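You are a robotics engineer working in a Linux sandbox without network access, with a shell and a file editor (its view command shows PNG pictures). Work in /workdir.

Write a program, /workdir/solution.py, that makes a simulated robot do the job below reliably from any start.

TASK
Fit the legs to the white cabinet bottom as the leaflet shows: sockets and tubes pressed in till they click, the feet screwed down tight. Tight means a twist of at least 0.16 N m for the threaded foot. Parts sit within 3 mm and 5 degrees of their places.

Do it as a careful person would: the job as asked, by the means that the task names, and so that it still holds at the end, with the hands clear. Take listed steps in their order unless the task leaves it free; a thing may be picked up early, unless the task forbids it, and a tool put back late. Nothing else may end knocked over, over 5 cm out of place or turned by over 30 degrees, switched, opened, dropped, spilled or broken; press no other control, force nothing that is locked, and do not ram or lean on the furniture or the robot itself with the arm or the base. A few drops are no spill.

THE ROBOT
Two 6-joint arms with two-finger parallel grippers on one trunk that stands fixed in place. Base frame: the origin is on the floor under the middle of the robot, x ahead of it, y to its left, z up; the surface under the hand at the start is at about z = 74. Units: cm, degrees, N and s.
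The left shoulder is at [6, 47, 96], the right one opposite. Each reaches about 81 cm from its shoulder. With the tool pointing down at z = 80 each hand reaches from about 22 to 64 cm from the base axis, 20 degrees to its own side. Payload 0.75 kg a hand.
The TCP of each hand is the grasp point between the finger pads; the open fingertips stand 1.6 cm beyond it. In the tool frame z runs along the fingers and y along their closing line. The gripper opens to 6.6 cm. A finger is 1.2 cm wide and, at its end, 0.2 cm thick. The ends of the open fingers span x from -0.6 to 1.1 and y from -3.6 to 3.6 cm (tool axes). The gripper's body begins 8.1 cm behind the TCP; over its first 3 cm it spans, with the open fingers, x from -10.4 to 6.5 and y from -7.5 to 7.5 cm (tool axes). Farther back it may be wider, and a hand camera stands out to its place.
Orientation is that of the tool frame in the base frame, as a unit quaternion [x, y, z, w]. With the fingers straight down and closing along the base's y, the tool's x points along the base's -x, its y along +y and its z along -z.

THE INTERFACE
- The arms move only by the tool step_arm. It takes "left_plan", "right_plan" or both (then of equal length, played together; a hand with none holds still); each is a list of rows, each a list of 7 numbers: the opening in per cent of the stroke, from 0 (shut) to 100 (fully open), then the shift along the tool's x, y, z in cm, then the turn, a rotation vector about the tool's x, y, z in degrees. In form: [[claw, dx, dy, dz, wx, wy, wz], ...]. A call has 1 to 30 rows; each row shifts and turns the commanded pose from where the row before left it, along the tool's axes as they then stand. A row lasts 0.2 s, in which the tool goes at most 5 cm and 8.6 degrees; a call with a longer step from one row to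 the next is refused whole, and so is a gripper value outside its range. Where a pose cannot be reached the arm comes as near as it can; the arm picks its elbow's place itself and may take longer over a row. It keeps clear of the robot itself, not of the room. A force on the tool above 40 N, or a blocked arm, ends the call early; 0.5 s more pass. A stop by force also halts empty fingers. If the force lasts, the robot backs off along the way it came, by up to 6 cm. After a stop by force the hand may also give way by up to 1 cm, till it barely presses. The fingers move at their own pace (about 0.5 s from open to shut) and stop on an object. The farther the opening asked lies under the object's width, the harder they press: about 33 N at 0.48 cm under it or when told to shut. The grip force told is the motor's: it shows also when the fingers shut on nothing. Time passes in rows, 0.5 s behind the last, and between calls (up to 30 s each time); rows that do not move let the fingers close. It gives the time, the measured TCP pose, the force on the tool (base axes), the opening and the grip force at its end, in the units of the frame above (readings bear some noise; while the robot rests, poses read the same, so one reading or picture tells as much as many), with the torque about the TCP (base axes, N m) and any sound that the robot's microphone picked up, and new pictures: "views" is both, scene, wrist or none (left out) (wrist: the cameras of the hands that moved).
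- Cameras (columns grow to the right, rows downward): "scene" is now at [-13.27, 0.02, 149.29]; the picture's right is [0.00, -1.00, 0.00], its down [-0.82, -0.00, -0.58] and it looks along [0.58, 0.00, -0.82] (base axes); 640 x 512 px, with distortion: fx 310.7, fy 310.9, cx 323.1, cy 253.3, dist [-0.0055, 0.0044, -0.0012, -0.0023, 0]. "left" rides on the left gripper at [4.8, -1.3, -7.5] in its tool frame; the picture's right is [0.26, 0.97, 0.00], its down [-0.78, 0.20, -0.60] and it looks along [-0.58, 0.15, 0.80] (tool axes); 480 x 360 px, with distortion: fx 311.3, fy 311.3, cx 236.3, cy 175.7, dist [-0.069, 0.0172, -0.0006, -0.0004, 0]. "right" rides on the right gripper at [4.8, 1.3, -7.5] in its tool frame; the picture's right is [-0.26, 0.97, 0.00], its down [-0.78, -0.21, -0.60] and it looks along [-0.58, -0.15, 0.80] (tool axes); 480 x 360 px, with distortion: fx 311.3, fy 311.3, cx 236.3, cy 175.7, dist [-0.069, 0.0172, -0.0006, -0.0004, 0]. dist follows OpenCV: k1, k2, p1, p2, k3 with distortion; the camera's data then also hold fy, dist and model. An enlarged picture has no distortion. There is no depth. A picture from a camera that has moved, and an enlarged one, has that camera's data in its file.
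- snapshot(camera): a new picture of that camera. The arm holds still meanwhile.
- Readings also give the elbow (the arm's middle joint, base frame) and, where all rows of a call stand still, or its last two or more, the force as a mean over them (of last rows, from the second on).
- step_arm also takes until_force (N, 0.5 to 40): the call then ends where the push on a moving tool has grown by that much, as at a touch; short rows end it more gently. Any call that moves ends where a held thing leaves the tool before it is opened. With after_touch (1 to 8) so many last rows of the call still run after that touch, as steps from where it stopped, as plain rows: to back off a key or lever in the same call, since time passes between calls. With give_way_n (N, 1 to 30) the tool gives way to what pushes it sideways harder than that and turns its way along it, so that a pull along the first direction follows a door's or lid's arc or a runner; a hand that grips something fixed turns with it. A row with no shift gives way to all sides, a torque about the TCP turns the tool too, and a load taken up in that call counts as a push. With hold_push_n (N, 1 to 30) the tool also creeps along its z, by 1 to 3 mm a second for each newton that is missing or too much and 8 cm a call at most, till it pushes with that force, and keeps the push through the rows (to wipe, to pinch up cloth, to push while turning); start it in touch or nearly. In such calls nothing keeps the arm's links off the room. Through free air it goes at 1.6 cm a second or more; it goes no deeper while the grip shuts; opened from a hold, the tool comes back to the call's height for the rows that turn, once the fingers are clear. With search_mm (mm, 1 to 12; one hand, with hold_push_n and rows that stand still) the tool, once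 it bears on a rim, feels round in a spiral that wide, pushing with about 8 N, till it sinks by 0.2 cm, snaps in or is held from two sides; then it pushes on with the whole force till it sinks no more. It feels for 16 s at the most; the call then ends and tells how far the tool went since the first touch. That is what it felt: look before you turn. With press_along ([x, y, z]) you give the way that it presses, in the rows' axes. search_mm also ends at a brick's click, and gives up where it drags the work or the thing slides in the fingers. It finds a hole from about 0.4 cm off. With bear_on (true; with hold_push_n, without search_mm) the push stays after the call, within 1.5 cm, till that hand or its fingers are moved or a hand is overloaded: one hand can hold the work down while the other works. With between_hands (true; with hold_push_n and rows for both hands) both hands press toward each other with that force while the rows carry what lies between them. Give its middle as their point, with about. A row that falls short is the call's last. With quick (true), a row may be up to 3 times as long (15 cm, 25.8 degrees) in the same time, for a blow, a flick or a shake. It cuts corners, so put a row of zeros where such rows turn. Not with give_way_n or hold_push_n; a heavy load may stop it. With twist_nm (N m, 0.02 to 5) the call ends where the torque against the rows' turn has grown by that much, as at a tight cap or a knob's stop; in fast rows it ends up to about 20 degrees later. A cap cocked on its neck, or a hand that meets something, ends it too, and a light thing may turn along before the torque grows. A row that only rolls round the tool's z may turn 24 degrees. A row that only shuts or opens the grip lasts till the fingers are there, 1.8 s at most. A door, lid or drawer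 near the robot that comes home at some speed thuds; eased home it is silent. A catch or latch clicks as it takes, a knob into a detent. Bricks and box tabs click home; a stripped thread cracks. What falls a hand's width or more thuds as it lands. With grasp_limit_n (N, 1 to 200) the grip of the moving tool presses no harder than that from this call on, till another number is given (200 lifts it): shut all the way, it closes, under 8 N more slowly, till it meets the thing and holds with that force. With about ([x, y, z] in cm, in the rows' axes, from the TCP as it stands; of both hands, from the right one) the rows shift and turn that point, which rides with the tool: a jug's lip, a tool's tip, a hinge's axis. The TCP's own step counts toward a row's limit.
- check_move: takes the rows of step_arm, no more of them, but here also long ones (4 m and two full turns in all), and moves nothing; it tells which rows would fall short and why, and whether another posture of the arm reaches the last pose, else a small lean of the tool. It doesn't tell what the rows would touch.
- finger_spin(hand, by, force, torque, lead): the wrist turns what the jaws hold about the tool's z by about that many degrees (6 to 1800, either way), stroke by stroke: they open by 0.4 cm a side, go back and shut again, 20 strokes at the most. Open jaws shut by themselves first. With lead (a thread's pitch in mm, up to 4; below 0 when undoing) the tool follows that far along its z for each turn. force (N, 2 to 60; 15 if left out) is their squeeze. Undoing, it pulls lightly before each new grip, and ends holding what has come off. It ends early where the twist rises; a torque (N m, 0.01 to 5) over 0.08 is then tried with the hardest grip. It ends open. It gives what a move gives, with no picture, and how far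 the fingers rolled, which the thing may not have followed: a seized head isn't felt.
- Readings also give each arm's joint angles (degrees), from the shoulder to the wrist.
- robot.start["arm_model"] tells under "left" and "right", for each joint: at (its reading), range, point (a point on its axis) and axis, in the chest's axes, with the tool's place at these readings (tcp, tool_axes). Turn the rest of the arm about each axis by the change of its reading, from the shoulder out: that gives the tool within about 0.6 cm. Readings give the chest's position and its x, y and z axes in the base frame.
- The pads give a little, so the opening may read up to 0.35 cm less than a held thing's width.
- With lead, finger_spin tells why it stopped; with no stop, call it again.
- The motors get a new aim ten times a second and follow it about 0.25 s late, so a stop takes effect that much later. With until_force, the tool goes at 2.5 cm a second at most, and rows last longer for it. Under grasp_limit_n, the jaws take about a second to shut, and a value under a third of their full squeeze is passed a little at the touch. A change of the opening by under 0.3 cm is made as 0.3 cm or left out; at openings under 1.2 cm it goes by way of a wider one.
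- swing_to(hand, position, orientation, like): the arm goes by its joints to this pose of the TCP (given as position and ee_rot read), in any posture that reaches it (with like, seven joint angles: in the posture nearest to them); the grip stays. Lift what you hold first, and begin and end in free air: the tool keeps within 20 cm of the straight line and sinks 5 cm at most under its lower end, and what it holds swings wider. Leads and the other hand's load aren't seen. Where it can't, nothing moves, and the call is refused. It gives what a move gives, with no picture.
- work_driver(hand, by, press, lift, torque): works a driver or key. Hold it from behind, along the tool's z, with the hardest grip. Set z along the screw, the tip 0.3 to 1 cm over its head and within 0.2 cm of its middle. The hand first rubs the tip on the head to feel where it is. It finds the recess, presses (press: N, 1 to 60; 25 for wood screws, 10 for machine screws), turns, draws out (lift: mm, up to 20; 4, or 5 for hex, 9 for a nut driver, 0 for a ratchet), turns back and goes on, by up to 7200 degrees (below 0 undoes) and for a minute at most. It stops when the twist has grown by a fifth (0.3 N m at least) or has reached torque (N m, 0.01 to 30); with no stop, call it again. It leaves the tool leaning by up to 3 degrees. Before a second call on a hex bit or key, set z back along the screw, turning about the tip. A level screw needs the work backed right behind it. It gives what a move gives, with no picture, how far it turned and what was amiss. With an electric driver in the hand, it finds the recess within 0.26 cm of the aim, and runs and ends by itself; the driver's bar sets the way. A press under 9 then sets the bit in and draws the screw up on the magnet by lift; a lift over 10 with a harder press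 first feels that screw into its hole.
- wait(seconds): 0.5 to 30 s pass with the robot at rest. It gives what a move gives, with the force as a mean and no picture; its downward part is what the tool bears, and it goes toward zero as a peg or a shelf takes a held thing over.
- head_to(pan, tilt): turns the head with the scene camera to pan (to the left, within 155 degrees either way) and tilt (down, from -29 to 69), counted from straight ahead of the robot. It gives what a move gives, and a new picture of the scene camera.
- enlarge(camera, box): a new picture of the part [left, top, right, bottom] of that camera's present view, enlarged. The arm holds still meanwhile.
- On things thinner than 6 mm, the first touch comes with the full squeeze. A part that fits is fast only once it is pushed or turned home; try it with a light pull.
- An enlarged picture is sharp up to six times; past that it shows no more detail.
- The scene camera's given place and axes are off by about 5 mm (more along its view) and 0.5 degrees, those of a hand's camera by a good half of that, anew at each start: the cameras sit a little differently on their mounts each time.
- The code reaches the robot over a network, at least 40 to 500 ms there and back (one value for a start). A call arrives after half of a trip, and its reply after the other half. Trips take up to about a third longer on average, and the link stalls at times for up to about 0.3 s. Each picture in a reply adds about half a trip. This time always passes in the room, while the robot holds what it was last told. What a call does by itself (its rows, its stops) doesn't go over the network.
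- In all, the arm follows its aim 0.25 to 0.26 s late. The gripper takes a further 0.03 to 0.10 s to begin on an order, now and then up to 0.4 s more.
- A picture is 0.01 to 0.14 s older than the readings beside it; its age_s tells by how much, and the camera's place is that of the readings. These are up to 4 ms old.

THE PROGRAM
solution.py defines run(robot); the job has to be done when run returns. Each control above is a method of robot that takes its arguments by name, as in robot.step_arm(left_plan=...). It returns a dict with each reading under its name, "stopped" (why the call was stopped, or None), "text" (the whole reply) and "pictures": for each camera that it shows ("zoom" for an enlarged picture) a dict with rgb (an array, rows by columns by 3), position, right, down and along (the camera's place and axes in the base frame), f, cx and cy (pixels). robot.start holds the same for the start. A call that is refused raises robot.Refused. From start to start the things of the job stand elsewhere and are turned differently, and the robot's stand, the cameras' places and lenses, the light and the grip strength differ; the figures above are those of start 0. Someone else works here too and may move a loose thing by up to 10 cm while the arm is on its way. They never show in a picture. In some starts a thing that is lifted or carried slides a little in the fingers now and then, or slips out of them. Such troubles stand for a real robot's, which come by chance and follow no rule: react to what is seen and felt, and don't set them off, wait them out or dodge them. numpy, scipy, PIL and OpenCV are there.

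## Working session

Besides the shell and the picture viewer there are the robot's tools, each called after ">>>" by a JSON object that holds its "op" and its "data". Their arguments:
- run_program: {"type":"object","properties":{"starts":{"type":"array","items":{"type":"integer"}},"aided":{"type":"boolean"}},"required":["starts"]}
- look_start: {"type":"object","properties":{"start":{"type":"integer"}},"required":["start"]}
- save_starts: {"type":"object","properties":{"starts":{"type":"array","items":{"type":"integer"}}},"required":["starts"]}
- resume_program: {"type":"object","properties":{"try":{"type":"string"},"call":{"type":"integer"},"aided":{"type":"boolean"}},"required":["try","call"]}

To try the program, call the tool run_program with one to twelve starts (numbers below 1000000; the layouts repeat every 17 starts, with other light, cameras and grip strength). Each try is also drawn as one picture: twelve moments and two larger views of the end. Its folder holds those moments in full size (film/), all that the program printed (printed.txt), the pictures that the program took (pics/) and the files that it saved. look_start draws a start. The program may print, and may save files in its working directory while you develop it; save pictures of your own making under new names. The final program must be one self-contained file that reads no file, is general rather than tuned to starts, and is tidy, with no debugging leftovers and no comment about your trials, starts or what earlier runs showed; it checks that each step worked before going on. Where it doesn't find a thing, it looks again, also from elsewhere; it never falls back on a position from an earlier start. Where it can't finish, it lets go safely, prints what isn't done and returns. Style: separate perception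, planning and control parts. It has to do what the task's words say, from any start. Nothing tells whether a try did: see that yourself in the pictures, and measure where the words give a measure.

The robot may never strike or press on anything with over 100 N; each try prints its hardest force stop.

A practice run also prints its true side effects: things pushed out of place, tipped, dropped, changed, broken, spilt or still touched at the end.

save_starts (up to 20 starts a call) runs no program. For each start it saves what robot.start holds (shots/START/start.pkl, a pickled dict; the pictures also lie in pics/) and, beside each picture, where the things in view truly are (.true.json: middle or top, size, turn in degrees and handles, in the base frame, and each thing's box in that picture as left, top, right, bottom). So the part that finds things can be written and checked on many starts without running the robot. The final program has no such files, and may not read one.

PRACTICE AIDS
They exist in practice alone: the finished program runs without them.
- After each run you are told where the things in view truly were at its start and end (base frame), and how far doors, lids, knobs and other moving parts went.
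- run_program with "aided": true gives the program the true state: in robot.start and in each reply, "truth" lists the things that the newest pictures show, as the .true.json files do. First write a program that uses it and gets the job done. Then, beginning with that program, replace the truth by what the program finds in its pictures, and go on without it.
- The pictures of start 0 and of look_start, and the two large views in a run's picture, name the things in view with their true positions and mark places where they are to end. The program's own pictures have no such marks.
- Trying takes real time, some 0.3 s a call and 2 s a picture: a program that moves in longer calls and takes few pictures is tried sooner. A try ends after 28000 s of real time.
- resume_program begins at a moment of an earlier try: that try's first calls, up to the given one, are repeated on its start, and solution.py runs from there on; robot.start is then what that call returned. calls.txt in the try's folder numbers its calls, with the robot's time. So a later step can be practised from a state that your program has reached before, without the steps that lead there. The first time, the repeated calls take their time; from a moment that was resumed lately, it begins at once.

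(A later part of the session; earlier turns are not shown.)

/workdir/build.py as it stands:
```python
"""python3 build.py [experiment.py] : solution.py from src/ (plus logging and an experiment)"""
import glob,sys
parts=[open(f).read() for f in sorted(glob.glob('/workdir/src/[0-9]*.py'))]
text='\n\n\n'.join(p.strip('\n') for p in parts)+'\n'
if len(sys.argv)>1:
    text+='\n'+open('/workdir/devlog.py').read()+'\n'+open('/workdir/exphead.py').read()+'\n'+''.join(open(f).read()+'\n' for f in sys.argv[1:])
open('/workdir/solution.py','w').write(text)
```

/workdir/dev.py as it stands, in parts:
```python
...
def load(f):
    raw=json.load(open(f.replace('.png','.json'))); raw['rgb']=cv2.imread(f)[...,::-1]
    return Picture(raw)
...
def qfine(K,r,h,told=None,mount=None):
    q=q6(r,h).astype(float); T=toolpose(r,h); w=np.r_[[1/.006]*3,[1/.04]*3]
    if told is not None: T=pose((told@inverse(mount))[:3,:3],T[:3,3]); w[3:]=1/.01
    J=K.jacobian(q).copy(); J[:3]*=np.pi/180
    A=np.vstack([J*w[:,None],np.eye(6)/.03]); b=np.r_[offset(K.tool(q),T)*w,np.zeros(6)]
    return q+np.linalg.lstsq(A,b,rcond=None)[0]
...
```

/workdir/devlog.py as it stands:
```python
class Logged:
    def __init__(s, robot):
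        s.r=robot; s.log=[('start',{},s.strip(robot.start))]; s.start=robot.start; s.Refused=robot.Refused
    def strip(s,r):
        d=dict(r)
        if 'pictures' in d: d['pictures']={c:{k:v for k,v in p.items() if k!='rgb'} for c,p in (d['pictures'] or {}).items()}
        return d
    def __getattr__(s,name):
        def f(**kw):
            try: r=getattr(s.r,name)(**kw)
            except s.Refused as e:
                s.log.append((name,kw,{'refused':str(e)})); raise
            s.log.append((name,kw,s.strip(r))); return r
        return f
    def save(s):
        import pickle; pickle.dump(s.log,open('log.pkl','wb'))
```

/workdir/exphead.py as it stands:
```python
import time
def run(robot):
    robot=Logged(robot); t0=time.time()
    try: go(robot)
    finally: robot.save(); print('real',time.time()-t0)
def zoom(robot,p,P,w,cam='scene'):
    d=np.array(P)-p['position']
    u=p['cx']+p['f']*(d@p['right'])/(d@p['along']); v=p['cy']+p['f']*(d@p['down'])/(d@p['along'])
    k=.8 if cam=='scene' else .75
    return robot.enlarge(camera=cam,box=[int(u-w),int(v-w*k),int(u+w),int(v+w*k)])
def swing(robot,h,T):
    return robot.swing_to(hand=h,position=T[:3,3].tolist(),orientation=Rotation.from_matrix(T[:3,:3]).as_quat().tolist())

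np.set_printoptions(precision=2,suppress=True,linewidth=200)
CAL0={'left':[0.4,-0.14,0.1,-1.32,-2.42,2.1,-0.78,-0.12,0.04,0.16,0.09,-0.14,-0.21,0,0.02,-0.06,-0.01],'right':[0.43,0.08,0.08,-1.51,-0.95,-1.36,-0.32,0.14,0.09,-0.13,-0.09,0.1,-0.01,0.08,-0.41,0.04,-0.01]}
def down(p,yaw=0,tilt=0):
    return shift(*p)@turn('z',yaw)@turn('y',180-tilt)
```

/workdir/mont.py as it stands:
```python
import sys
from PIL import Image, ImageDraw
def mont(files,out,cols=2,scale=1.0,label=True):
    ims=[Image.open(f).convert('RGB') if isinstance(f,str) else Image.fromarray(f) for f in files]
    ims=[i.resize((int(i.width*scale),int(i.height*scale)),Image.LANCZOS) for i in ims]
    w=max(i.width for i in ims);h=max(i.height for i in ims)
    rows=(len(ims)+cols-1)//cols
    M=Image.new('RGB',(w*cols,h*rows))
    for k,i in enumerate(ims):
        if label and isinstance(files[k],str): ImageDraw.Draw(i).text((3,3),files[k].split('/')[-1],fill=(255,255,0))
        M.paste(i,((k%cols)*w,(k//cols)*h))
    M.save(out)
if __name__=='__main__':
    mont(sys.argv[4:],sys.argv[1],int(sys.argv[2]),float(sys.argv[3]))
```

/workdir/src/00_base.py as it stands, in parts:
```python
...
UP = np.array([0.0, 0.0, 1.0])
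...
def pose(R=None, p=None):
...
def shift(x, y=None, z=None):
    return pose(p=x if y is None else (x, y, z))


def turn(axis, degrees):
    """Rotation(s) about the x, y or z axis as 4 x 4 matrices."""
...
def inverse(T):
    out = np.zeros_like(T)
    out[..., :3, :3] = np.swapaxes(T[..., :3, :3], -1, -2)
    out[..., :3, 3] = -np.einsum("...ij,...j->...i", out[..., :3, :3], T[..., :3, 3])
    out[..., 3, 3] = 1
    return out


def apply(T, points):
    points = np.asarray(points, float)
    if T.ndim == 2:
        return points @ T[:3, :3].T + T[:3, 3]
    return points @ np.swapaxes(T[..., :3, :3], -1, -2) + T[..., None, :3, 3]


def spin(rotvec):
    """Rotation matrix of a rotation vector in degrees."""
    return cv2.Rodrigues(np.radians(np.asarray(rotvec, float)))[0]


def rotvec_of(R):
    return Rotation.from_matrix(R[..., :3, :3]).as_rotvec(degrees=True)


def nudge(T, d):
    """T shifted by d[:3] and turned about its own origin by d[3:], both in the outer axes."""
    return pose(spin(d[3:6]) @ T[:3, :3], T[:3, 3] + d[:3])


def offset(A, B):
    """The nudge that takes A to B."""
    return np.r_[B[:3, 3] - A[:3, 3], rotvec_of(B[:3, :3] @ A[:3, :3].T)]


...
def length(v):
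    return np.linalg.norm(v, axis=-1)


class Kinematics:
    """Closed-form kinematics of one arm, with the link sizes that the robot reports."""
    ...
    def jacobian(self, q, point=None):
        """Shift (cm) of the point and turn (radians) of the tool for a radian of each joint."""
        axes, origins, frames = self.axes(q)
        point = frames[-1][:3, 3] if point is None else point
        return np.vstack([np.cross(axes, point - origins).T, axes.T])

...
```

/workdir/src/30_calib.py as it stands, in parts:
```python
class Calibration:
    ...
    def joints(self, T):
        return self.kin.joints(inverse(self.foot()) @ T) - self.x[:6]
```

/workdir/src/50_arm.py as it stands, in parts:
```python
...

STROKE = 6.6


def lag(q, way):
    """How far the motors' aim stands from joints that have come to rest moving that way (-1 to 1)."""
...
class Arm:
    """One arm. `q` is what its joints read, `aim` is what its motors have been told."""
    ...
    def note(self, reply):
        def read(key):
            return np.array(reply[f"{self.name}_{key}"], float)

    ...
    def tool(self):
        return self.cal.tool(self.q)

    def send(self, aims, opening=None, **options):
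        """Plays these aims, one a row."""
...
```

>>> {"op": "run_program", "data": {"starts": [0], "aided": true}}

```text
start 0: the program ran to its end; ended at 57 s after 62 calls; force stops 0; side effects: none; picture: runs/011_start0/film.png
truly, at the start (base frame, cm): drilled cabinet bottom middle [51.0, 0.0, 74.9], turned -90.0 degrees; leg socket middle [50.4, 44.4, 76.6], turned -75.0 degrees; leg socket middle [50.5, 25.9, 77.4], turned -90.0 degrees; leg socket middle [63.3, 44.5, 76.0], turned -16.0 degrees; leg socket middle [49.6, 17.8, 75.8], turned 26.0 degrees; leg tube middle [59.5, 35.5, 78.9], turned -90.0 degrees; leg tube middle [59.4, -24.8, 78.9], turned -88.0 degrees; leg tube middle [59.5, 26.5, 78.9], turned -90.0 degrees; leg tube middle [52.0, -16.0, 75.8], turned 93.0 degrees; threaded foot middle [50.4, -24.5, 76.6], turned -88.0 degrees; threaded foot middle [46.9, -42.9, 75.5], turned 140.0 degrees; threaded foot middle [41.9, -24.8, 76.6], turned -88.0 degrees; threaded foot middle [55.4, -42.3, 75.5], turned 112.0 degrees; foot board middle [51.1, -29.6, 75.3], turned -88.0 degrees; socket board middle [51.0, 31.0, 75.3], turned -90.0 degrees
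truly, at the end (base frame, cm): drilled cabinet bottom middle [51.0, 0.0, 74.9], turned -90.0 degrees; leg socket middle [50.5, 25.9, 77.4], turned -90.0 degrees; leg socket middle [63.3, 44.5, 76.0], turned -16.0 degrees; leg socket middle [49.6, 17.8, 75.8], turned 26.0 degrees; leg tube middle [59.5, 35.5, 78.9], turned -90.0 degrees; leg tube middle [59.4, -24.8, 78.9], turned -88.0 degrees; leg tube middle [59.5, 26.5, 78.9], turned -90.0 degrees; leg tube middle [52.0, -16.0, 75.8], turned 93.0 degrees; threaded foot middle [50.4, -24.5, 76.6], turned -88.0 degrees; threaded foot middle [46.9, -42.9, 75.5], turned 140.0 degrees; threaded foot middle [41.9, -24.8, 76.6], turned -88.0 degrees; threaded foot middle [55.4, -42.3, 75.5], turned 112.0 degrees; socket board middle [51.0, 31.0, 75.3], turned -90.0 degrees; foot board middle [51.1, -29.6, 75.3], turned -88.0 degrees
2  0.13  0.04] cart [ 0.17 -0.13  0.39 -0.42 -0.41  0.03] [0.0, 0.01, 95.99] 35.6
j2+ lag [-0.02 -0.14 -0.51 -0.04  0.28  0.05] cart [ 0.14 -0.1   0.36 -0.23 -0.31  0.02] [0.0, 0.01, 95.99] 36.5
j456+ lag [-0.03 -0.27 -0.49  0.09 -0.19  0.14] cart [ 0.23 -0.25  0.45 -0.75 -0.57  0.16] [0.0, 0.01, 95.99] 37.4
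j456+ lag [-0.04 -0.28 -0.46  0.19 -0.06  0.24] cart [ 0.18 -0.24  0.45 -0.73 -0.44  0.28] [0.0, 0.01, 95.99] 38.2
j456+ lag [-0.03 -0.32 -0.43  0.27  0.04 -0.09] cart [ 0.13 -0.23  0.47 -0.75 -0.3  -0.06] [0.0, 0.01, 95.99] 39.1
j456+ lag [-0.14 -0.33 -0.41  0.37  0.08 -0.15] cart [ 0.15 -0.17  0.48 -0.73 -0.17  0.06] [0.0, 0.01, 95.99] 39.9
j456+ lag [-0.17 -0.51 -0.13  0.23 -0.33 -0.05] cart [ 0.25 -0.15  0.49 -0.78 -0.5   0.17] [0.0, 0.01, 95.99] 40.8
j456+ lag [-0.18 -0.53 -0.07  0.32 -0.26  0.05] cart [ 0.2  -0.14  0.48 -0.76 -0.37  0.29] [0.0, 0.01, 95.99] 41.6
j456+ lag [-0.17 -0.55 -0.06  0.37 -0.15  0.15] cart [ 0.15 -0.13  0.5  -0.74 -0.24  0.41] [0.0, 0.01, 95.99] 42.5
j456+ lag [-0.17 -0.58 -0.01 -0.04 -0.2   0.19] cart [ 0.24  0.01  0.5  -0.56 -0.55  0.24] [0.0, 0.01, 95.99] 43.4
big lag [-0.08 -0.34  0.35  0.37 -0.15 -0.14] cart [-0.07  0.01  0.14 -0.38  0.19  0.06] [0.0, 0.01, 95.99] 44.2
big lag [ 0.06 -0.51  0.59  0.14 -0.32  0.14] cart [-0.13 -0.01  0.17 -0.19 -0.07  0.09] [0.0, 0.01, 95.99] 45.1
big lag [ 0.15 -0.27  0.27  0.19  0.18  0.33] cart [-0.24 -0.01  0.14  0.02  0.25  0.19] [0.0, 0.01, 95.99] 45.9
big lag [-0.09 -0.22  0.15  0.47  0.25  0.16] cart [-0.12  0.02  0.16 -0.12  0.49  0.39] [0.0, 0.01, 95.99] 46.8
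big lag [ 0.15 -0.03 -0.15  0.07  0.45  0.16] cart [-0.15 -0.05  0.13  0.22  0.25 -0.03] [0.0, 0.01, 95.99] 47.6
big lag [ 0.07 -0.15 -0.05  0.18  0.25  0.26] cart [-0.11 -0.06  0.17 -0.    0.13  0.22] [0.0, 0.01, 95.99] 48.5
big3 lag [-0.03 -0.43  0.28  0.18 -0.04  0.12] cart [-0.05  0.    0.25 -0.26 -0.    0.15] [0.0, 0.01, 95.99] 49.9
big3 lag [-0.02 -0.51  0.46  0.49 -0.17  0.15] cart [-0.15 -0.06  0.23 -0.43  0.17  0.38] [0.0, 0.01, 95.99] 51.4
big3 lag [-0.04 -0.42 -0.01  0.15  0.08  0.  ] cart [ 0.04 -0.07  0.35 -0.38 -0.08 -0.  ] [0.0, 0.01, 95.99] 52.8
big3 lag [-0.04 -0.31  0.08  0.07  0.38  0.23] cart [-0.04  0.06  0.28  0.17  0.18  0.17] [0.0, 0.01, 95.99] 54.2
big3 lag [-0.14 -0.4   0.08  0.33 -0.15  0.04] cart [ 0.08 -0.1   0.27 -0.51 -0.11  0.29] [0.0, 0.01, 95.99] 55.7
big3 lag [-0.05 -0.06 -0.22  0.06  0.35 -0.04] cart [ 0.03 -0.    0.17 -0.07  0.07 -0.01] [0.0, 0.01, 95.99] 57.1
real 37.63010239601135
```

```bash
cd /workdir && head -48 runs/011_start0/printed.txt
```

```text
first lag [ 0.09 -0.08 -0.12  0.16  0.26  0.27] cart [-0.11 -0.07  0.15 -0.04  0.08  0.21] [0.0, 0.01, 95.99] 2.4
same lag [ 0.11 -0.18 -0.2  -0.02  0.09  0.25] cart [-0.01 -0.11  0.27 -0.18 -0.24  0.1 ] [0.0, 0.01, 95.99] 3.2
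same lag [ 0.11 -0.23 -0.19 -0.02  0.09  0.25] cart [-0.   -0.12  0.3  -0.18 -0.24  0.1 ] [0.0, 0.01, 95.99] 4.1
same lag [ 0.1  -0.24 -0.21 -0.02  0.08  0.25] cart [ 0.02 -0.13  0.32 -0.18 -0.24  0.1 ] [0.0, 0.01, 95.99] 4.9
same lag [ 0.09 -0.25 -0.24 -0.03  0.08  0.24] cart [ 0.05 -0.14  0.35 -0.18 -0.24  0.1 ] [0.0, 0.01, 95.99] 5.8
j3+ lag [ 0.08 -0.26 -0.19 -0.01  0.09  0.24] cart [ 0.02 -0.11  0.33 -0.25 -0.21  0.11] [0.0, 0.01, 95.99] 6.6
j3+ lag [ 0.08 -0.32 -0.04 -0.02  0.07  0.24] cart [-0.02 -0.07  0.3  -0.21 -0.23  0.11] [0.0, 0.01, 95.99] 7.5
j3+ lag [ 0.06 -0.32 -0.55 -0.03  0.27  0.25] cart [ 0.13 -0.18  0.55 -0.36 -0.43  0.16] [0.0, 0.01, 95.99] 8.3
j3+ lag [ 0.06 -0.34 -0.43 -0.03  0.28  0.25] cart [ 0.09 -0.14  0.51 -0.28 -0.34  0.16] [0.0, 0.01, 95.99] 9.2
j3+ lag [ 0.06 -0.31 -0.69 -0.02  0.38  0.26] cart [ 0.14 -0.21  0.61 -0.39 -0.43  0.17] [0.0, 0.01, 95.99] 10.1
j3+ lag [ 0.06 -0.32 -0.57 -0.02  0.38  0.26] cart [ 0.1  -0.17  0.56 -0.3  -0.34  0.17] [0.0, 0.01, 95.99] 11.0
j3+ lag [ 0.08 -0.34 -0.47  0.16  0.17  0.19] cart [ 0.06 -0.25  0.53 -0.51 -0.38  0.18] [0.0, 0.01, 95.99] 11.8
j3+ lag [ 0.07 -0.35 -0.36  0.22  0.17  0.18] cart [ 0.02 -0.22  0.48 -0.43 -0.3   0.18] [0.0, 0.01, 95.99] 12.6
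j3+ lag [ 0.04 -0.5  -0.2  -0.04 -0.03  0.15] cart [ 0.12 -0.14  0.53 -0.49 -0.53  0.07] [0.0, 0.01, 95.99] 13.5
j3+ lag [ 0.04 -0.51 -0.09 -0.04 -0.03  0.15] cart [ 0.08 -0.11  0.48 -0.4  -0.44  0.07] [0.0, 0.01, 95.99] 14.3
j3+ lag [ 0.04 -0.53  0.01 -0.04 -0.02  0.15] cart [ 0.05 -0.08  0.46 -0.31 -0.36  0.07] [0.0, 0.01, 95.99] 15.2
j3+ lag [ 0.05 -0.52 -0.18 -0.01  0.08  0.15] cart [ 0.08 -0.13  0.55 -0.38 -0.33  0.08] [0.0, 0.01, 95.99] 16.1
j3+ lag [ 0.04 -0.54 -0.37 -0.04  0.26  0.16] cart [ 0.12 -0.14  0.66 -0.38 -0.46  0.08] [0.0, 0.01, 95.99] 16.9
j3+ lag [ 0.04 -0.56 -0.27 -0.04  0.27  0.16] cart [ 0.09 -0.11  0.63 -0.3  -0.38  0.08] [0.0, 0.01, 95.99] 17.7
j1+ lag [ 0.08 -0.55 -0.32 -0.02  0.26  0.15] cart [ 0.06 -0.15  0.64 -0.45 -0.44  0.05] [0.0, 0.01, 95.99] 18.6
j1+ lag [ 0.11 -0.56 -0.34 -0.03  0.27  0.15] cart [ 0.06 -0.17  0.66 -0.45 -0.44  0.01] [0.0, 0.01, 95.99] 19.4
j1+ lag [ 0.17 -0.59 -0.33 -0.02  0.28  0.16] cart [ 0.01 -0.2   0.69 -0.45 -0.44 -0.03] [0.0, 0.01, 95.99] 20.3
j1+ lag [ 0.2  -0.59 -0.34 -0.02  0.29  0.15] cart [-0.01 -0.23  0.7  -0.45 -0.44 -0.07] [0.0, 0.01, 95.99] 21.1
j1+ lag [ 0.16 -0.59 -0.35 -0.02  0.28  0.06] cart [ 0.03 -0.21  0.7  -0.45 -0.44 -0.11] [0.0, 0.01, 95.99] 22.0
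j1+ lag [ 0.19 -0.59 -0.36 -0.02  0.28  0.06] cart [ 0.01 -0.24  0.71 -0.45 -0.44 -0.15] [0.0, 0.01, 95.99] 22.8
j1+ lag [ 0.15 -0.62 -0.34 -0.03  0.27  0.03] cart [ 0.05 -0.21  0.71 -0.45 -0.44 -0.19] [0.0, 0.01, 95.99] 23.7
j1+ lag [ 0.06 -0.61 -0.36 -0.    0.14  0.07] cart [ 0.13 -0.21  0.71 -0.58 -0.51  0.03] [0.0, 0.01, 95.99] 24.5
j1+ lag [ 0.09 -0.62 -0.36 -0.01  0.15  0.07] cart [ 0.12 -0.23  0.72 -0.58 -0.51 -0.01] [0.0, 0.01, 95.99] 25.4
j1+ lag [ 0.14 -0.63 -0.36 -0.02  0.12  0.07] cart [ 0.09 -0.25  0.72 -0.62 -0.61 -0.05] [0.0, 0.01, 95.99] 26.2
j1+ lag [ 0.05 -0.64 -0.37 -0.02  0.13  0.13] cart [ 0.14 -0.21  0.73 -0.62 -0.61  0.01] [0.0, 0.01, 95.99] 27.1
j1+ lag [ 0.08 -0.64 -0.37 -0.02  0.13  0.13] cart [ 0.13 -0.23  0.74 -0.62 -0.61 -0.03] [0.0, 0.01, 95.99] 27.9
j2+ lag [ 0.05 -0.56 -0.44 -0.02  0.15  0.17] cart [ 0.15 -0.21  0.69 -0.57 -0.58  0.12] [0.0, 0.01, 95.99] 28.8
j2+ lag [ 0.04 -0.52 -0.45 -0.02  0.16  0.17] cart [ 0.16 -0.21  0.66 -0.52 -0.54  0.12] [0.0, 0.01, 95.99] 29.6
j2+ lag [ 0.05 -0.48 -0.45 -0.03  0.15  0.17] cart [ 0.15 -0.2   0.63 -0.52 -0.6   0.12] [0.0, 0.01, 95.99] 30.5
j2+ lag [ 0.04 -0.44 -0.45 -0.04  0.16  0.17] cart [ 0.15 -0.18  0.6  -0.48 -0.56  0.12] [0.0, 0.01, 95.99] 31.4
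j2+ lag [ 0.03 -0.39 -0.45 -0.03  0.16  0.1 ] cart [ 0.14 -0.17  0.55 -0.44 -0.52  0.12] [0.0, 0.01, 95.99] 32.2
j2+ lag [ 0.02 -0.36 -0.43 -0.03  0.15  0.1 ] cart [ 0.15 -0.17  0.51 -0.39 -0.48  0.12] [0.0, 0.01, 95.99] 33.0
j2+ lag [ 0.02 -0.3  -0.44 -0.03  0.15  0.1 ] cart [ 0.15 -0.16  0.47 -0.35 -0.44  0.12] [0.0, 0.01, 95.99] 33.9
j2+ lag [-0.   -0.25 -0.45 -0.04  0.15  0.09] cart [ 0.16 -0.14  0.42 -0.31 -0.4   0.12] [0.0, 0.01, 95.99] 34.8
j2+ lag [-0.02 -0.21 -0.45 -0.02  0.13  0.04] cart [ 0.17 -0.13  0.39 -0.42 -0.41  0.03] [0.0, 0.01, 95.99] 35.6
j2+ lag [-0.02 -0.14 -0.51 -0.04  0.28  0.05] cart [ 0.14 -0.1   0.36 -0.23 -0.31  0.02] [0.0, 0.01, 95.99] 36.5
j456+ lag [-0.03 -0.27 -0.49  0.09 -0.19  0.14] cart [ 0.23 -0.25  0.45 -0.75 -0.57  0.16] [0.0, 0.01, 95.99] 37.4
j456+ lag [-0.04 -0.28 -0.46  0.19 -0.06  0.24] cart [ 0.18 -0.24  0.45 -0.73 -0.44  0.28] [0.0, 0.01, 95.99] 38.2
j456+ lag [-0.03 -0.32 -0.43  0.27  0.04 -0.09] cart [ 0.13 -0.23  0.47 -0.75 -0.3  -0.06] [0.0, 0.01, 95.99] 39.1
j456+ lag [-0.14 -0.33 -0.41  0.37  0.08 -0.15] cart [ 0.15 -0.17  0.48 -0.73 -0.17  0.06] [0.0, 0.01, 95.99] 39.9
j456+ lag [-0.17 -0.51 -0.13  0.23 -0.33 -0.05] cart [ 0.25 -0.15  0.49 -0.78 -0.5   0.17] [0.0, 0.01, 95.99] 40.8
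j456+ lag [-0.18 -0.53 -0.07  0.32 -0.26  0.05] cart [ 0.2  -0.14  0.48 -0.76 -0.37  0.29] [0.0, 0.01, 95.99] 41.6
j456+ lag [-0.17 -0.55 -0.06  0.37 -0.15  0.15] cart [ 0.15 -0.13  0.5  -0.74 -0.24  0.41] [0.0, 0.01, 95.99] 42.5
```

```bash
cd /workdir && cat > st2.py <<'EOF'
from dev import *
L=pickle.load(open(sys.argv[1]+'/log.pkl','rb')); st=L[0][2]; h='left'
K=Kinematics(st['arm_model'][h],np.array([0,0,96.]))
A=[];Q=[]
for n,kw,r in L[1:]:
    if n=='swing_to': cmd=pose(Rotation.from_quat(kw['orientation']).as_matrix(),kw['position'])
    elif n=='step_arm':
        for row in kw[h+'_plan']: cmd=cmd@pose(spin(row[4:]),row[1:4])
    A.append(K.joints(cmd));Q.append(qfine(K,r,h))
A=np.array(A);Q=np.array(Q)
from PIL import Image,ImageDraw
im=Image.new('RGB',(1200,800),'white');d=ImageDraw.Draw(im)
n=50
for j in range(6):
    ox,oy=j%3*400,j//3*400; d.rectangle([ox,oy,ox+400,oy+400],outline='black'); m=A[1,j]-.6
    d.text((ox+4,oy+4),f'j{j+1} base {m:.2f} grid .1',fill='black')
    for g in range(0,30): d.line([(ox,oy+400-g*13),(ox+400,oy+400-g*13)],fill=(230,230,230))
    for X,c in ((A,'blue'),(Q,'red')): d.line([(ox+i*8,oy+400-(X[i,j]-m)*130) for i in range(1,n)],fill=c)
im.save('v/a.png')
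EOF
python3 st2.py runs/011_start0
```

```text
(no output)
```

View /workdir/v/a.png

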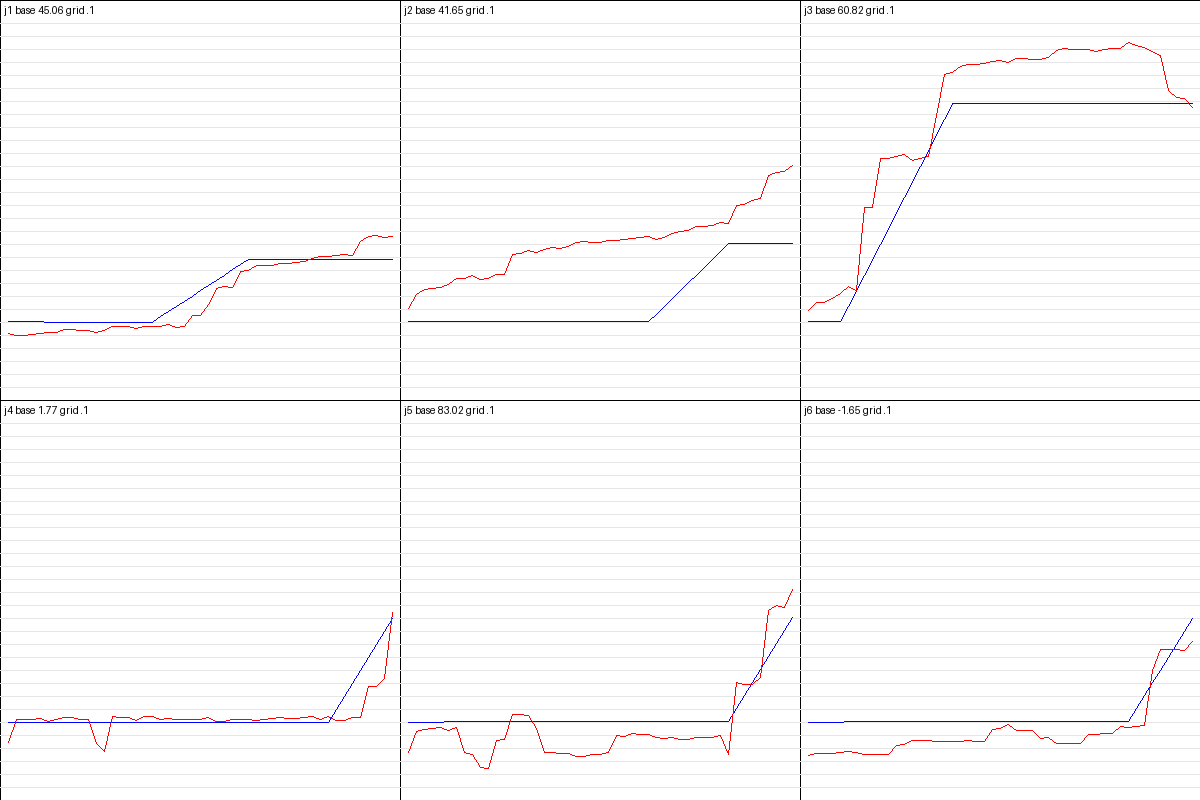

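```bash
cd /workdir && cat >> src/50_arm.py <<'EOF'

    def follow(self, path, opening=None, pace=1.0, **options):
        """Goes through these joint postures, leading each joint by what its friction needs."""
        path = np.vstack([self.q, path])
        poses = self.kin.tool(path)
        steps = inverse(poses[:-1]) @ poses[1:]
        cost = np.max([length(steps[:, :3, 3]) / 2.5, length(rotvec_of(steps)) / 6.0,
                       np.abs(np.diff(path, axis=0)).max(1) / 10.0], axis=0) / pace
        along = np.r_[0, np.cumsum(cost + 1e-6)]
        marks = np.linspace(0, along[-1], int(along[-1]) + 2)
        path = np.array([np.interp(marks, along, joint) for joint in path.T]).T
        middle = lag(self.q, 0)
        way = ((self.aim - self.q - middle) / (lag(self.q, 1) - middle)).clip(-1, 1)
        aims = []
        for before, q in zip(path, path[1:]):
            way = (way + (q - before) / 0.15).clip(-1, 1)
            aims.append(q + lag(q, way))
        aims = self.divided(aims)
        for k in range(0, len(aims), 30):
            reply = self.send(aims[k:k + 30], opening, **options)
            if reply["stopped"]:
                break
        return reply

    def divided(self, aims):
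        """The aims with more of them wherever a step is too long for one row."""
        aims = np.vstack([self.aim, aims])
        poses = self.kin.tool(aims)
        steps = inverse(poses[:-1]) @ poses[1:]
        parts = (np.maximum(length(steps[:, :3, 3]) / 4.5, length(rotvec_of(steps)) / 8.0)).astype(int) + 1
        return np.vstack([np.linspace(a, b, n + 1)[1:] for a, b, n in zip(aims, aims[1:], parts)])

    def line(self, T, **options):
        """Moves the tool straight to this pose."""
        here = self.tool
        d = offset(here, T)
        n = int(max(length(d[:3]), length(d[3:]) / 4)) + 1
        return self.follow([self.cal.joints(nudge(here, d * k / n)) for k in range(1, n + 1)], **options)

    def grip(self, opening, **options):
        return self.send([self.aim] * 3, opening, **options)
EOF
cat >> exphead.py <<'EOF'
def tell(tag,A,r,T=None):
    extra=[l for l in r['text'].split('\n') if not l.startswith(('left_','right_','time','chest','head','left j','right j'))]
    print(tag,'t',r['time'],'at',A.tool[:3,3] if T is None else offset(T,A.tool),'lag',A.aim-A.q,'F',A.force,'gap',A.gap,r['stopped'] or '',*extra)
def near(r,name,p):
    c=[t for t in r.get('truth',[]) if t['name']==name]
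    if c:
        t=min(c,key=lambda t:length(np.array(t['centre'])-p)); print('   truth',{k:v for k,v in t.items() if k not in('box','size','name')})
EOF
cat > exp/e12.py <<'EOF'
def go(robot):
    A=Arm(robot,'left'); A.cal.x=np.array(CAL0['left'])
    G=down((50.5,25.9,76.7+2.5),-90)
    A.swing(A.cal.joints(shift(0,0,10)@G))
    tell('pre',A,A.line(shift(0,0,4)@G,opening=5.8,views='wrist'),G)
    tell('at',A,A.line(G,pace=.4),G)
    tell('grip',A,A.grip(0,views='wrist'),G)
    G=A.tool
    r=A.line(shift(0,0,6)@G,views='both',pace=.5); tell('lift',A,r,G); near(r,'leg socket',A.tool[:3,3])
    P=down((43.2,9,75.8+2.5),-90)
    A.line(shift(0,0,7)@P)
    r=A.line(shift(0,0,2)@P,views='both',pace=.5); tell('hover',A,r,P); near(r,'leg socket',A.tool[:3,3])
    print('calls',len(robot.log)-1)
    for z in (1.5,1.1,.7,.3,0,-.5,-1,-1.5,-2,-2.5,-3,-3.5,-4,-4.5,-5):
        q=A.cal.joints(shift(0,0,z)@P)
        if z==1.5: lead=A.aim-A.q
        r=A.send([q+lead]); tell(z,A,r,P)
        if r['stopped']: break
    r=A.send([A.aim],views='both'); near(r,'leg socket',A.tool[:3,3])
    q=A.cal.joints(P); A.send([q+lag(q,0)]*2)
    tell('open',A,A.grip(5.8),P)
    r=A.line(shift(0,0,6)@P,views='both'); near(r,'leg socket',A.tool[:3,3]); print(r['truth'])
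EOF
python3 build.py exp/e12.py
```

```text
(no output)
```

>>> {"op": "run_program", "data": {"starts": [0], "aided": true}}

```text
start 0: the program crashed; ended at 27 s after 24 calls; force stops 0; side effects: legs socket1 is still touched; picture: runs/012_start0/film.png
truly, at the start (base frame, cm): drilled cabinet bottom middle [51.0, 0.0, 74.9], turned -90.0 degrees; leg socket middle [50.4, 44.4, 76.6], turned -75.0 degrees; leg socket middle [50.5, 25.9, 77.4], turned -90.0 degrees; leg socket middle [63.3, 44.5, 76.0], turned -16.0 degrees; leg socket middle [49.6, 17.8, 75.8], turned 26.0 degrees; leg tube middle [59.5, 35.5, 78.9], turned -90.0 degrees; leg tube middle [59.4, -24.8, 78.9], turned -88.0 degrees; leg tube middle [59.5, 26.5, 78.9], turned -90.0 degrees; leg tube middle [52.0, -16.0, 75.8], turned 93.0 degrees; threaded foot middle [50.4, -24.5, 76.6], turned -88.0 degrees; threaded foot middle [46.9, -42.9, 75.5], turned 140.0 degrees; threaded foot middle [41.9, -24.8, 76.6], turned -88.0 degrees; threaded foot middle [55.4, -42.3, 75.5], turned 112.0 degrees; foot board middle [51.1, -29.6, 75.3], turned -88.0 degrees; socket board middle [51.0, 31.0, 75.3], turned -90.0 degrees
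truly, at the end (base frame, cm): drilled cabinet bottom middle [51.4, -0.4, 74.9], turned -90.0 degrees; leg socket middle [50.4, 44.4, 76.6], turned -75.0 degrees; leg socket middle [43.6, 8.6, 76.6], turned -90.0 degrees; leg socket middle [49.6, 17.8, 75.8], turned 26.0 degrees; leg tube middle [59.4, -24.8, 78.9], turned -88.0 degrees; leg tube middle [59.5, 26.5, 78.9], turned -90.0 degrees; leg tube middle [52.0, -16.2, 75.8], turned 91.0 degrees; threaded foot middle [50.4, -24.5, 76.6], turned -88.0 degrees; threaded foot middle [46.9, -42.9, 75.5], turned 140.0 degrees; threaded foot middle [41.9, -24.8, 76.6], turned -88.0 degrees; threaded foot middle [55.4, -42.3, 75.5], turned 112.0 degrees; socket board middle [51.0, 31.0, 75.3], turned -90.0 degrees; foot board middle [51.1, -29.6, 75.3], turned -88.0 degrees; leaflet middle [80.4, 13.6, 87.3], turned -103.0 degrees
0 at [ 0.05  0.08  0.22 -0.21 -0.02  0.01] lag [-0.19 -0.21  0.28  0.15 -0.3  -0.11] F [ 2.7 -1.5  7.5] gap 4.08 
-0.5 t 17.9 at [ 0.08  0.05  0.19 -0.35 -0.07 -0.02] lag [-0.17  0.27  0.32  0.08 -0.69 -0.03] F [ 1.9 -2.8 16.9] gap 4.08 
-1 t 18.7 at [ 0.1   0.04  0.19 -0.42 -0.1  -0.06] lag [-0.15  0.79  0.36  0.05 -1.16  0.05] F [-5.5  5.  19.3] gap 4.08 
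-1.5 t 19.5 at [ 0.2  -0.08  0.17 -0.81 -0.38 -0.02] lag [-0.13  1.31  0.34 -0.05 -1.19  0.07] F [-4.4  4.1 25.2] gap 4.08 
-2 t 20.4 at [ 0.26 -0.16  0.16 -1.03 -0.59 -0.03] lag [-0.14  1.83  0.35 -0.06 -1.42  0.07] F [-9.1  8.4 27.5] gap 4.08 
-2.5 t 21.2 at [ 0.37 -0.27  0.11 -1.38 -0.87 -0.  ] lag [-0.12  2.3   0.36 -0.12 -1.46  0.09] F [-8.2  8.  29.3] gap 4.09 
-3 t 22.1 at [ 0.41 -0.35 -0.15 -1.61 -0.94  0.1 ] lag [-0.12  2.58  0.31 -0.24 -1.47  0.06] F [-12.1  10.3  28.4] gap 4.1 
-3.5 t 22.9 at [ 0.44 -0.41 -0.31 -1.75 -1.08 -0.04] lag [-0.14  2.98  0.23 -0.24 -1.59  0.17] F [-8.   8.3 38. ] gap 4.09  heard: snap
-4 t 24.3 at [ 0.39 -0.42 -0.31 -1.74 -0.94 -0.01] lag [-0.14  3.51  0.22 -0.34 -2.23  0.19] F [-9.1  9.3  2.9] gap 4.09 
-4.5 t 25.1 at [ 0.41 -0.43 -0.31 -1.76 -0.97 -0.01] lag [-0.14  4.07  0.18 -0.34 -2.7   0.19] F [-8.9  9.7  9.5] gap 4.09 
-5 t 26.0 at [ 0.45 -0.46 -0.31 -1.85 -1.08 -0.14] lag [-0.14  4.66  0.05 -0.33 -3.03  0.31] F [-3.7  4.7 18. ] gap 4.09 
   truth {'centre': [43.6, 8.6, 76.6], 'yaw': -90.0, 'tilt': 0, 'foot_top_z': [74.6, 78.5]}
real 38.43994951248169
Traceback (most recent call last):
  File "solution.py", line 587, in run
    try: go(robot)
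         ~~^^^^^^^
  File "solution.py", line 628, in go
    q=A.cal.joints(P); A.send([q+lag(q,0)]*2)
                       ~~~~~~^^^^^^^^^^^^^^^^
  File "solution.py", line 516, in send
    reply = self.note(self.robot.step_arm(**{f"{self.name}_plan": rows}, **options))
                      ~~~~~~~~~~~~~~~~~~~^^^^^^^^^^^^^^^^^^^^^^^^^^^^^^^^^^^^^^^^^^
  File "solution.py", line 576, in f
    try: r=getattr(s.r,name)(**kw)
           ~~~~~~~~~~~~~~~~~^^^^^^
Refused: row 1 steps farther than a row can; nothing moved
```

```bash
cd /workdir && head -36 runs/012_start0/printed.txt | cut -c1-260; python3 mont.py v/a.png 3 0.9 runs/012_start0/pics/*left.png
```

```text
pre t 3.6 at [-0.07  0.03  4.06 -0.14 -0.12 -0.02] lag [-0.14 -0.02 -0.33 -0.08  0.06  0.04] F [ 0.4 -0.8  4. ] gap 5.8 
at t 5.3 at [ 0.    0.08  0.13 -0.03 -0.2  -0.02] lag [-0.04 -0.04 -0.19 -0.11 -0.06  0.22] F [ 0.9 -0.4  4.3] gap 5.8 
grip t 6.8 at [ 0.02  0.11  0.08  0.08 -0.25 -0.13] lag [-0.05 -0.08 -0.21  0.02  0.02  0.25] F [-5.1  2.7  4.2] gap 4.08 
lift t 8.5 at [ 0.01  0.04  5.77 -0.07 -0.04  0.1 ] lag [-0.   -2.72 -1.07 -0.02  0.68  0.19] F [ 0.3  0.1 -6.4] gap 4.08 
   truth {'centre': [50.5, 26.0, 83.2], 'yaw': -90.0, 'tilt': 0, 'foot_top_z': [81.3, 85.2]}
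hover t 12.6 at [ 0.01 -0.2   2.01 -0.04 -0.13 -0.09] lag [-0.34 -0.57  0.54  0.3  -0.35 -0.31] F [ 2.1 -2.8  3.7] gap 4.08 
   truth {'centre': [43.2, 8.7, 78.5], 'yaw': -90.0, 'tilt': 0, 'foot_top_z': [76.5, 80.4]}
calls 7
1.5 t 13.6 at [ 0.    0.04  1.5  -0.02 -0.1  -0.12] lag [-0.33 -0.46  0.31  0.36 -0.15 -0.21] F [ 1.7 -2.5  3.5] gap 4.08 
1.1 t 14.4 at [ 0.02  0.04  1.05 -0.02 -0.11 -0.11] lag [-0.31 -0.52  0.33  0.37 -0.11 -0.2 ] F [ 1.7 -2.7  3.1] gap 4.08 
0.7 t 15.3 at [ 0.01  0.06  0.64 -0.05 -0.08 -0.16] lag [-0.29 -0.5   0.26  0.32 -0.07 -0.12] F [ 1.1 -2.6  4. ] gap 4.08 
0.3 t 16.1 at [ 0.01  0.12  0.24 -0.04  0.15  0.01] lag [-0.19 -0.52  0.31  0.15 -0.25 -0.11] F [ 0.  -0.5  3.6] gap 4.08 
0 t 17.0 at [ 0.05  0.08  0.22 -0.21 -0.02  0.01] lag [-0.19 -0.21  0.28  0.15 -0.3  -0.11] F [ 2.7 -1.5  7.5] gap 4.08 
-0.5 t 17.9 at [ 0.08  0.05  0.19 -0.35 -0.07 -0.02] lag [-0.17  0.27  0.32  0.08 -0.69 -0.03] F [ 1.9 -2.8 16.9] gap 4.08 
-1 t 18.7 at [ 0.1   0.04  0.19 -0.42 -0.1  -0.06] lag [-0.15  0.79  0.36  0.05 -1.16  0.05] F [-5.5  5.  19.3] gap 4.08 
-1.5 t 19.5 at [ 0.2  -0.08  0.17 -0.81 -0.38 -0.02] lag [-0.13  1.31  0.34 -0.05 -1.19  0.07] F [-4.4  4.1 25.2] gap 4.08 
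-2 t 20.4 at [ 0.26 -0.16  0.16 -1.03 -0.59 -0.03] lag [-0.14  1.83  0.35 -0.06 -1.42  0.07] F [-9.1  8.4 27.5] gap 4.08 
-2.5 t 21.2 at [ 0.37 -0.27  0.11 -1.38 -0.87 -0.  ] lag [-0.12  2.3   0.36 -0.12 -1.46  0.09] F [-8.2  8.  29.3] gap 4.09 
-3 t 22.1 at [ 0.41 -0.35 -0.15 -1.61 -0.94  0.1 ] lag [-0.12  2.58  0.31 -0.24 -1.47  0.06] F [-12.1  10.3  28.4] gap 4.1 
-3.5 t 22.9 at [ 0.44 -0.41 -0.31 -1.75 -1.08 -0.04] lag [-0.14  2.98  0.23 -0.24 -1.59  0.17] F [-8.   8.3 38. ] gap 4.09  heard: snap
-4 t 24.3 at [ 0.39 -0.42 -0.31 -1.74 -0.94 -0.01] lag [-0.14  3.51  0.22 -0.34 -2.23  0.19] F [-9.1  9.3  2.9] gap 4.09 
-4.5 t 25.1 at [ 0.41 -0.43 -0.31 -1.76 -0.97 -0.01] lag [-0.14  4.07  0.18 -0.34 -2.7   0.19] F [-8.9  9.7  9.5] gap 4.09 
-5 t 26.0 at [ 0.45 -0.46 -0.31 -1.85 -1.08 -0.14] lag [-0.14  4.66  0.05 -0.33 -3.03  0.31] F [-3.7  4.7 18. ] gap 4.09 
   truth {'centre': [43.6, 8.6, 76.6], 'yaw': -90.0, 'tilt': 0, 'foot_top_z': [74.6, 78.5]}
real 38.43994951248169
Traceback (most recent call last):
  File "solution.py", line 587, in run
    try: go(robot)
         ~~^^^^^^^
  File "solution.py", line 628, in go
    q=A.cal.joints(P); A.send([q+lag(q,0)]*2)
                       ~~~~~~^^^^^^^^^^^^^^^^
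```

View /workdir/v/a.png

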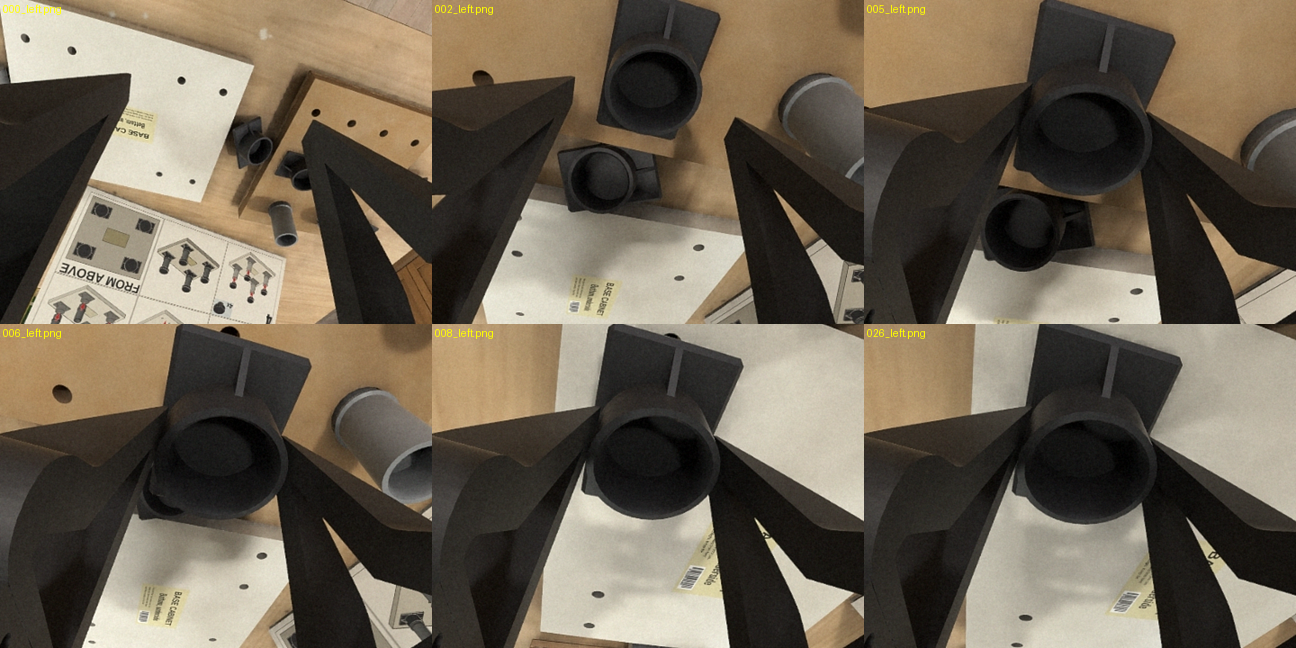

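```bash
cd /workdir && python3 - <<'EOF'
import pickle
L=pickle.load(open('runs/012_start0/log.pkl','rb'))
for n,k,r in L[-6:-1]:
    print(n,{a:b for a,b in r.items() if a not in('truth','text','pictures') and not a.startswith('right')})
EOF
cat runs/012_start0/calls.txt | cut -c1-150 | tail -8
```

```text
step_arm {'stopped': None, 'time': 22.9, 'left_position': [43.83, 9.19, 78.03], 'left_ee_rot': [0.714, 0.7, -0.015, -0.002], 'left_force': [-8.0, 8.3, 38.0], 'left_wrist_torque': [0.48, 1.13, -0.17], 'left_finger_gap': 4.09, 'left_finger_force': 33.0, 'left_joint angles': [44.3, 49.2, 0.0, 66.8, 1.9, 64.4, -47.7], 'left_elbow': [24.99, 28.41, 111.08], "left joints allow a turn about the tool's z of": [120.0, -220.0], 'chest position': [-0.06, 0.02, 96.01], 'chest axes': [[1.0, 0.0, 0.0008], [0.0, 1.0, -0.0002], [-0.0008, 0.0002, 1.0]], 'head pan, tilt': [0.2, 54.8], 'heard': 'snap'}
step_arm {'stopped': None, 'time': 24.3, 'left_position': [43.78, 9.19, 78.03], 'left_ee_rot': [0.714, 0.7, -0.016, -0.003], 'left_force': [-9.1, 9.3, 2.9], 'left_wrist_torque': [0.07, 0.15, 0.03], 'left_finger_gap': 4.09, 'left_finger_force': 32.6, 'left_joint angles': [44.3, 49.2, 0.0, 66.7, 2.0, 64.5, -47.7], 'left_elbow': [24.99, 28.41, 111.08], "left joints allow a turn about the tool's z of": [120.0, -220.0], 'chest position': [-0.0, 0.01, 96.01], 'chest axes': [[1.0, 0.0, 0.0001], [0.0, 1.0, -0.0001], [-0.0001, 0.0001, 1.0]], 'head pan, tilt': [0.2, 54.8]}
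step_arm {'stopped': None, 'time': 25.1, 'left_position': [43.81, 9.17, 78.03], 'left_ee_rot': [0.714, 0.7, -0.016, -0.003], 'left_force': [-8.9, 9.7, 9.5], 'left_wrist_torque': [0.34, 0.5, 0.01], 'left_finger_gap': 4.09, 'left_finger_force': 33.3, 'left_joint angles': [44.3, 49.2, 0.0, 66.7, 2.0, 64.5, -47.7], 'left_elbow': [24.99, 28.41, 111.08], "left joints allow a turn about the tool's z of": [120.0, -220.0], 'chest position': [-0.01, 0.01, 96.01], 'chest axes': [[1.0, 0.0, 0.0002], [0.0, 1.0, -0.0001], [-0.0002, 0.0001, 1.0]], 'head pan, tilt': [0.2, 54.8]}
step_arm {'stopped': None, 'time': 26.0, 'left_position': [43.84, 9.15, 78.03], 'left_ee_rot': [0.715, 0.699, -0.016, -0.002], 'left_force': [-3.7, 4.7, 18.0], 'left_wrist_torque': [0.7, 1.27, -0.07], 'left_finger_gap': 4.09, 'left_finger_force': 32.9, 'left_joint angles': [44.3, 49.2, 0.0, 66.7, 2.0, 64.3, -47.8], 'left_elbow': [24.99, 28.41, 111.08], "left joints allow a turn about the tool's z of": [120.0, -220.0], 'chest position': [-0.02, 0.01, 96.01], 'chest axes': [[1.0, 0.0, 0.0004], [0.0, 1.0, -0.0001], [-0.0004, 0.0001, 1.0]], 'head pan, tilt': [0.2, 54.8]}
step_arm {'stopped': None, 'time': 26.8, 'left_position': [43.84, 9.14, 78.03], 'left_ee_rot': [0.715, 0.699, -0.016, -0.002], 'left_force': [-5.2, 5.5, 18.5], 'left_mean force': [-5.08, 6.03, 17.72], 'left_wrist_torque': [0.61, 1.15, -0.07], 'left_finger_gap': 4.09, 'left_finger_force': 32.9, 'left_joint angles': [44.3, 49.2, 0.0, 66.7, 2.0, 64.3, -47.8], 'left_elbow': [24.99, 28.41, 111.08], "left joints allow a turn about the tool's z of": [120.0, -220.0], 'chest position': [-0.02, 0.01, 96.01], 'chest axes': [[1.0, 0.0, 0.0004], [0.0, 1.0, -0.0001], [-0.0004, 0.0001, 1.0]], 'head pan, tilt': [0.2, 54.8]}
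16 20.4 s step_arm
17 21.2 s step_arm
18 22.1 s step_arm
19 22.9 s step_arm
20 24.3 s step_arm
21 25.1 s step_arm
22 26.0 s step_arm
23 26.8 s step_arm
```

```bash
cd /workdir && python3 - <<'EOF'
import re
s=open('src/50_arm.py').read()
s=s.replace('''STROKE = 6.6
''','''STROKE = 6.6
STIFFNESS = np.array([43, 265, 227, 10, 37, 10.4])      # of the joints, N m a radian
''')
s+='''
    def lead(self, force, point):
        """How far beyond the joints the aim must lie for the tool to push with this force at this point."""
        slopes = self.kin.jacobian(self.q, apply(self.told @ inverse(self.tool), point))[:3]
        return np.degrees(slopes.T @ force / 100 / STIFFNESS)

    def resync(self):
        middle, half = lag(self.q, 0), lag(self.q, 1) - lag(self.q, 0) + 0.3
        self.aim = self.q + middle + (self.aim - self.q - middle).clip(-half, half)
'''
open('src/50_arm.py','w').write(s)
EOF
cat >> exphead.py <<'EOF'
def press(A,point,P,forces=(5,10,15,20,24,28,32,36)):
    base=A.aim.copy()
    for f in forces:
        r=A.send(A.divided([base+A.lead(-f*UP,point)]*2)); tell(f'press {f}',A,r,P)
        if r.get('heard') or r['stopped']: break
    A.send(A.divided([base]*2)); A.resync(); return r
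def pick(A,G,opening,up=7,views='none'):
    A.line(shift(0,0,7)@G,opening=opening); A.line(shift(0,0,3)@G,pace=.5); A.line(G,pace=.4); tell('grip',A,A.grip(0),G)
    G=A.tool; r=A.line(shift(0,0,up)@G,pace=.5,views=views); return G
def hover(A,P,z,views='none'):
    A.line(shift(0,0,z+4)@P); A.line(shift(0,0,z+1)@P,pace=.5); r=A.line(shift(0,0,z)@P,pace=.3,views=views); tell('hover',A,r,P); return r
def leave(A,opening,up=6):
    A.grip(opening); r=A.line(shift(0,0,up)@A.tool,views='both',pace=.6); A.resync(); return r
EOF
cat > exp/e13.py <<'EOF'
def go(robot):
    A=Arm(robot,'left'); A.cal.x=np.array(CAL0['left']); B=Arm(robot,'right'); B.cal.x=np.array(CAL0['right'])
    G=down((50.5,25.9,76.7+2.5),-90); A.swing(A.cal.joints(shift(0,0,10)@G))
    H=inverse(pick(A,G,5.8))@shift(50.5,25.9,76.7)@turn('z',-90)
    site=shift(43.2,9,75.8)@turn('z',-90); P=site@inverse(H)
    hover(A,P,1.6); tell('in',A,A.line(shift(0,0,.3)@P,pace=.3),P); press(A,site[:3,3],P)
    r=leave(A,5.8); near(r,'leg socket',A.tool[:3,3])
    c=min([t for t in r['truth'] if t['name']=='leg socket'],key=lambda t:length(np.array(t['centre'])-site[:3,3]))['centre']
    A.line(shift(0,0,8)@A.tool)
    G=down((59.5,26.5,82),-20); A.line(shift(0,0,9)@G); H=inverse(pick(A,G,5.2,8))@shift(59.5,26.5,74.9)@turn('z',-20)
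    site=shift(c[0],c[1],75.8+.5)@turn('z',-45); P=site@inverse(H)
    r=hover(A,P,2.7,'both'); near(r,'leg tube',A.tool[:3,3])
    for z in (2,1.5,1,.5,0,-.3): tell('in',A,A.line(shift(0,0,z)@P,pace=.3),P)
    press(A,site[:3,3],P)
    r=leave(A,5.2); near(r,'leg tube',A.tool[:3,3]); near(r,'leg socket',A.tool[:3,3])
    A.line(down((45,25,98),-30))
    G=down((41.9,-24.8,76.7+1.8),0); B.swing(B.cal.joints(shift(0,0,10)@G)); H=inverse(pick(B,G,6.6,8,'wrist'))@shift(41.9,-24.8,76.7)
    P=shift(33,-2,75.6)@turn('z',45)@inverse(H); hover(B,P,1); tell('put',B,B.line(P,pace=.3),P); r=leave(B,6.6); near(r,'threaded foot',B.tool[:3,3])
    f=min([t for t in r['truth'] if t['name']=='threaded foot'],key=lambda t:length(np.array(t['centre'])-P[:3,3]))['centre']
    B.line(down((35,-30,100),20))
    G=down((f[0],f[1],75.6+1.8),-45); A.line(down((33,15,98),-45)); A.line(shift(0,0,18)@G); H=inverse(pick(A,G,6.6,16,'wrist'))@shift(f[0],f[1],75.6)@turn('z',-45)
    site=shift(c[0],c[1],75.8+8.5)@turn('z',-45); P=site@inverse(H)
    r=hover(A,P,2.2,'both'); near(r,'threaded foot',A.tool[:3,3])
    print('calls',len(robot.log)-1,'H',H.round(3).tolist(),'c',c,'aim',A.aim.round(3).tolist())
    for z in (1.7,1.4,1.1,.8,.5): r=A.line(shift(0,0,z)@P,pace=.3); tell('in',A,r,P)
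    r=A.send([A.aim],views='both'); near(r,'threaded foot',A.tool[:3,3])
    print('calls',len(robot.log)-1)
    for i in range(3):
        r=A.note(robot.finger_spin(hand='left',by=180,force=20,torque=.2,lead=3)); tell('spin',A,r,P); print(A.q)
        r=robot.snapshot(camera='left'); near(r,'threaded foot',A.tool[:3,3])
EOF
python3 build.py exp/e13.py
```

```text
(no output)
```

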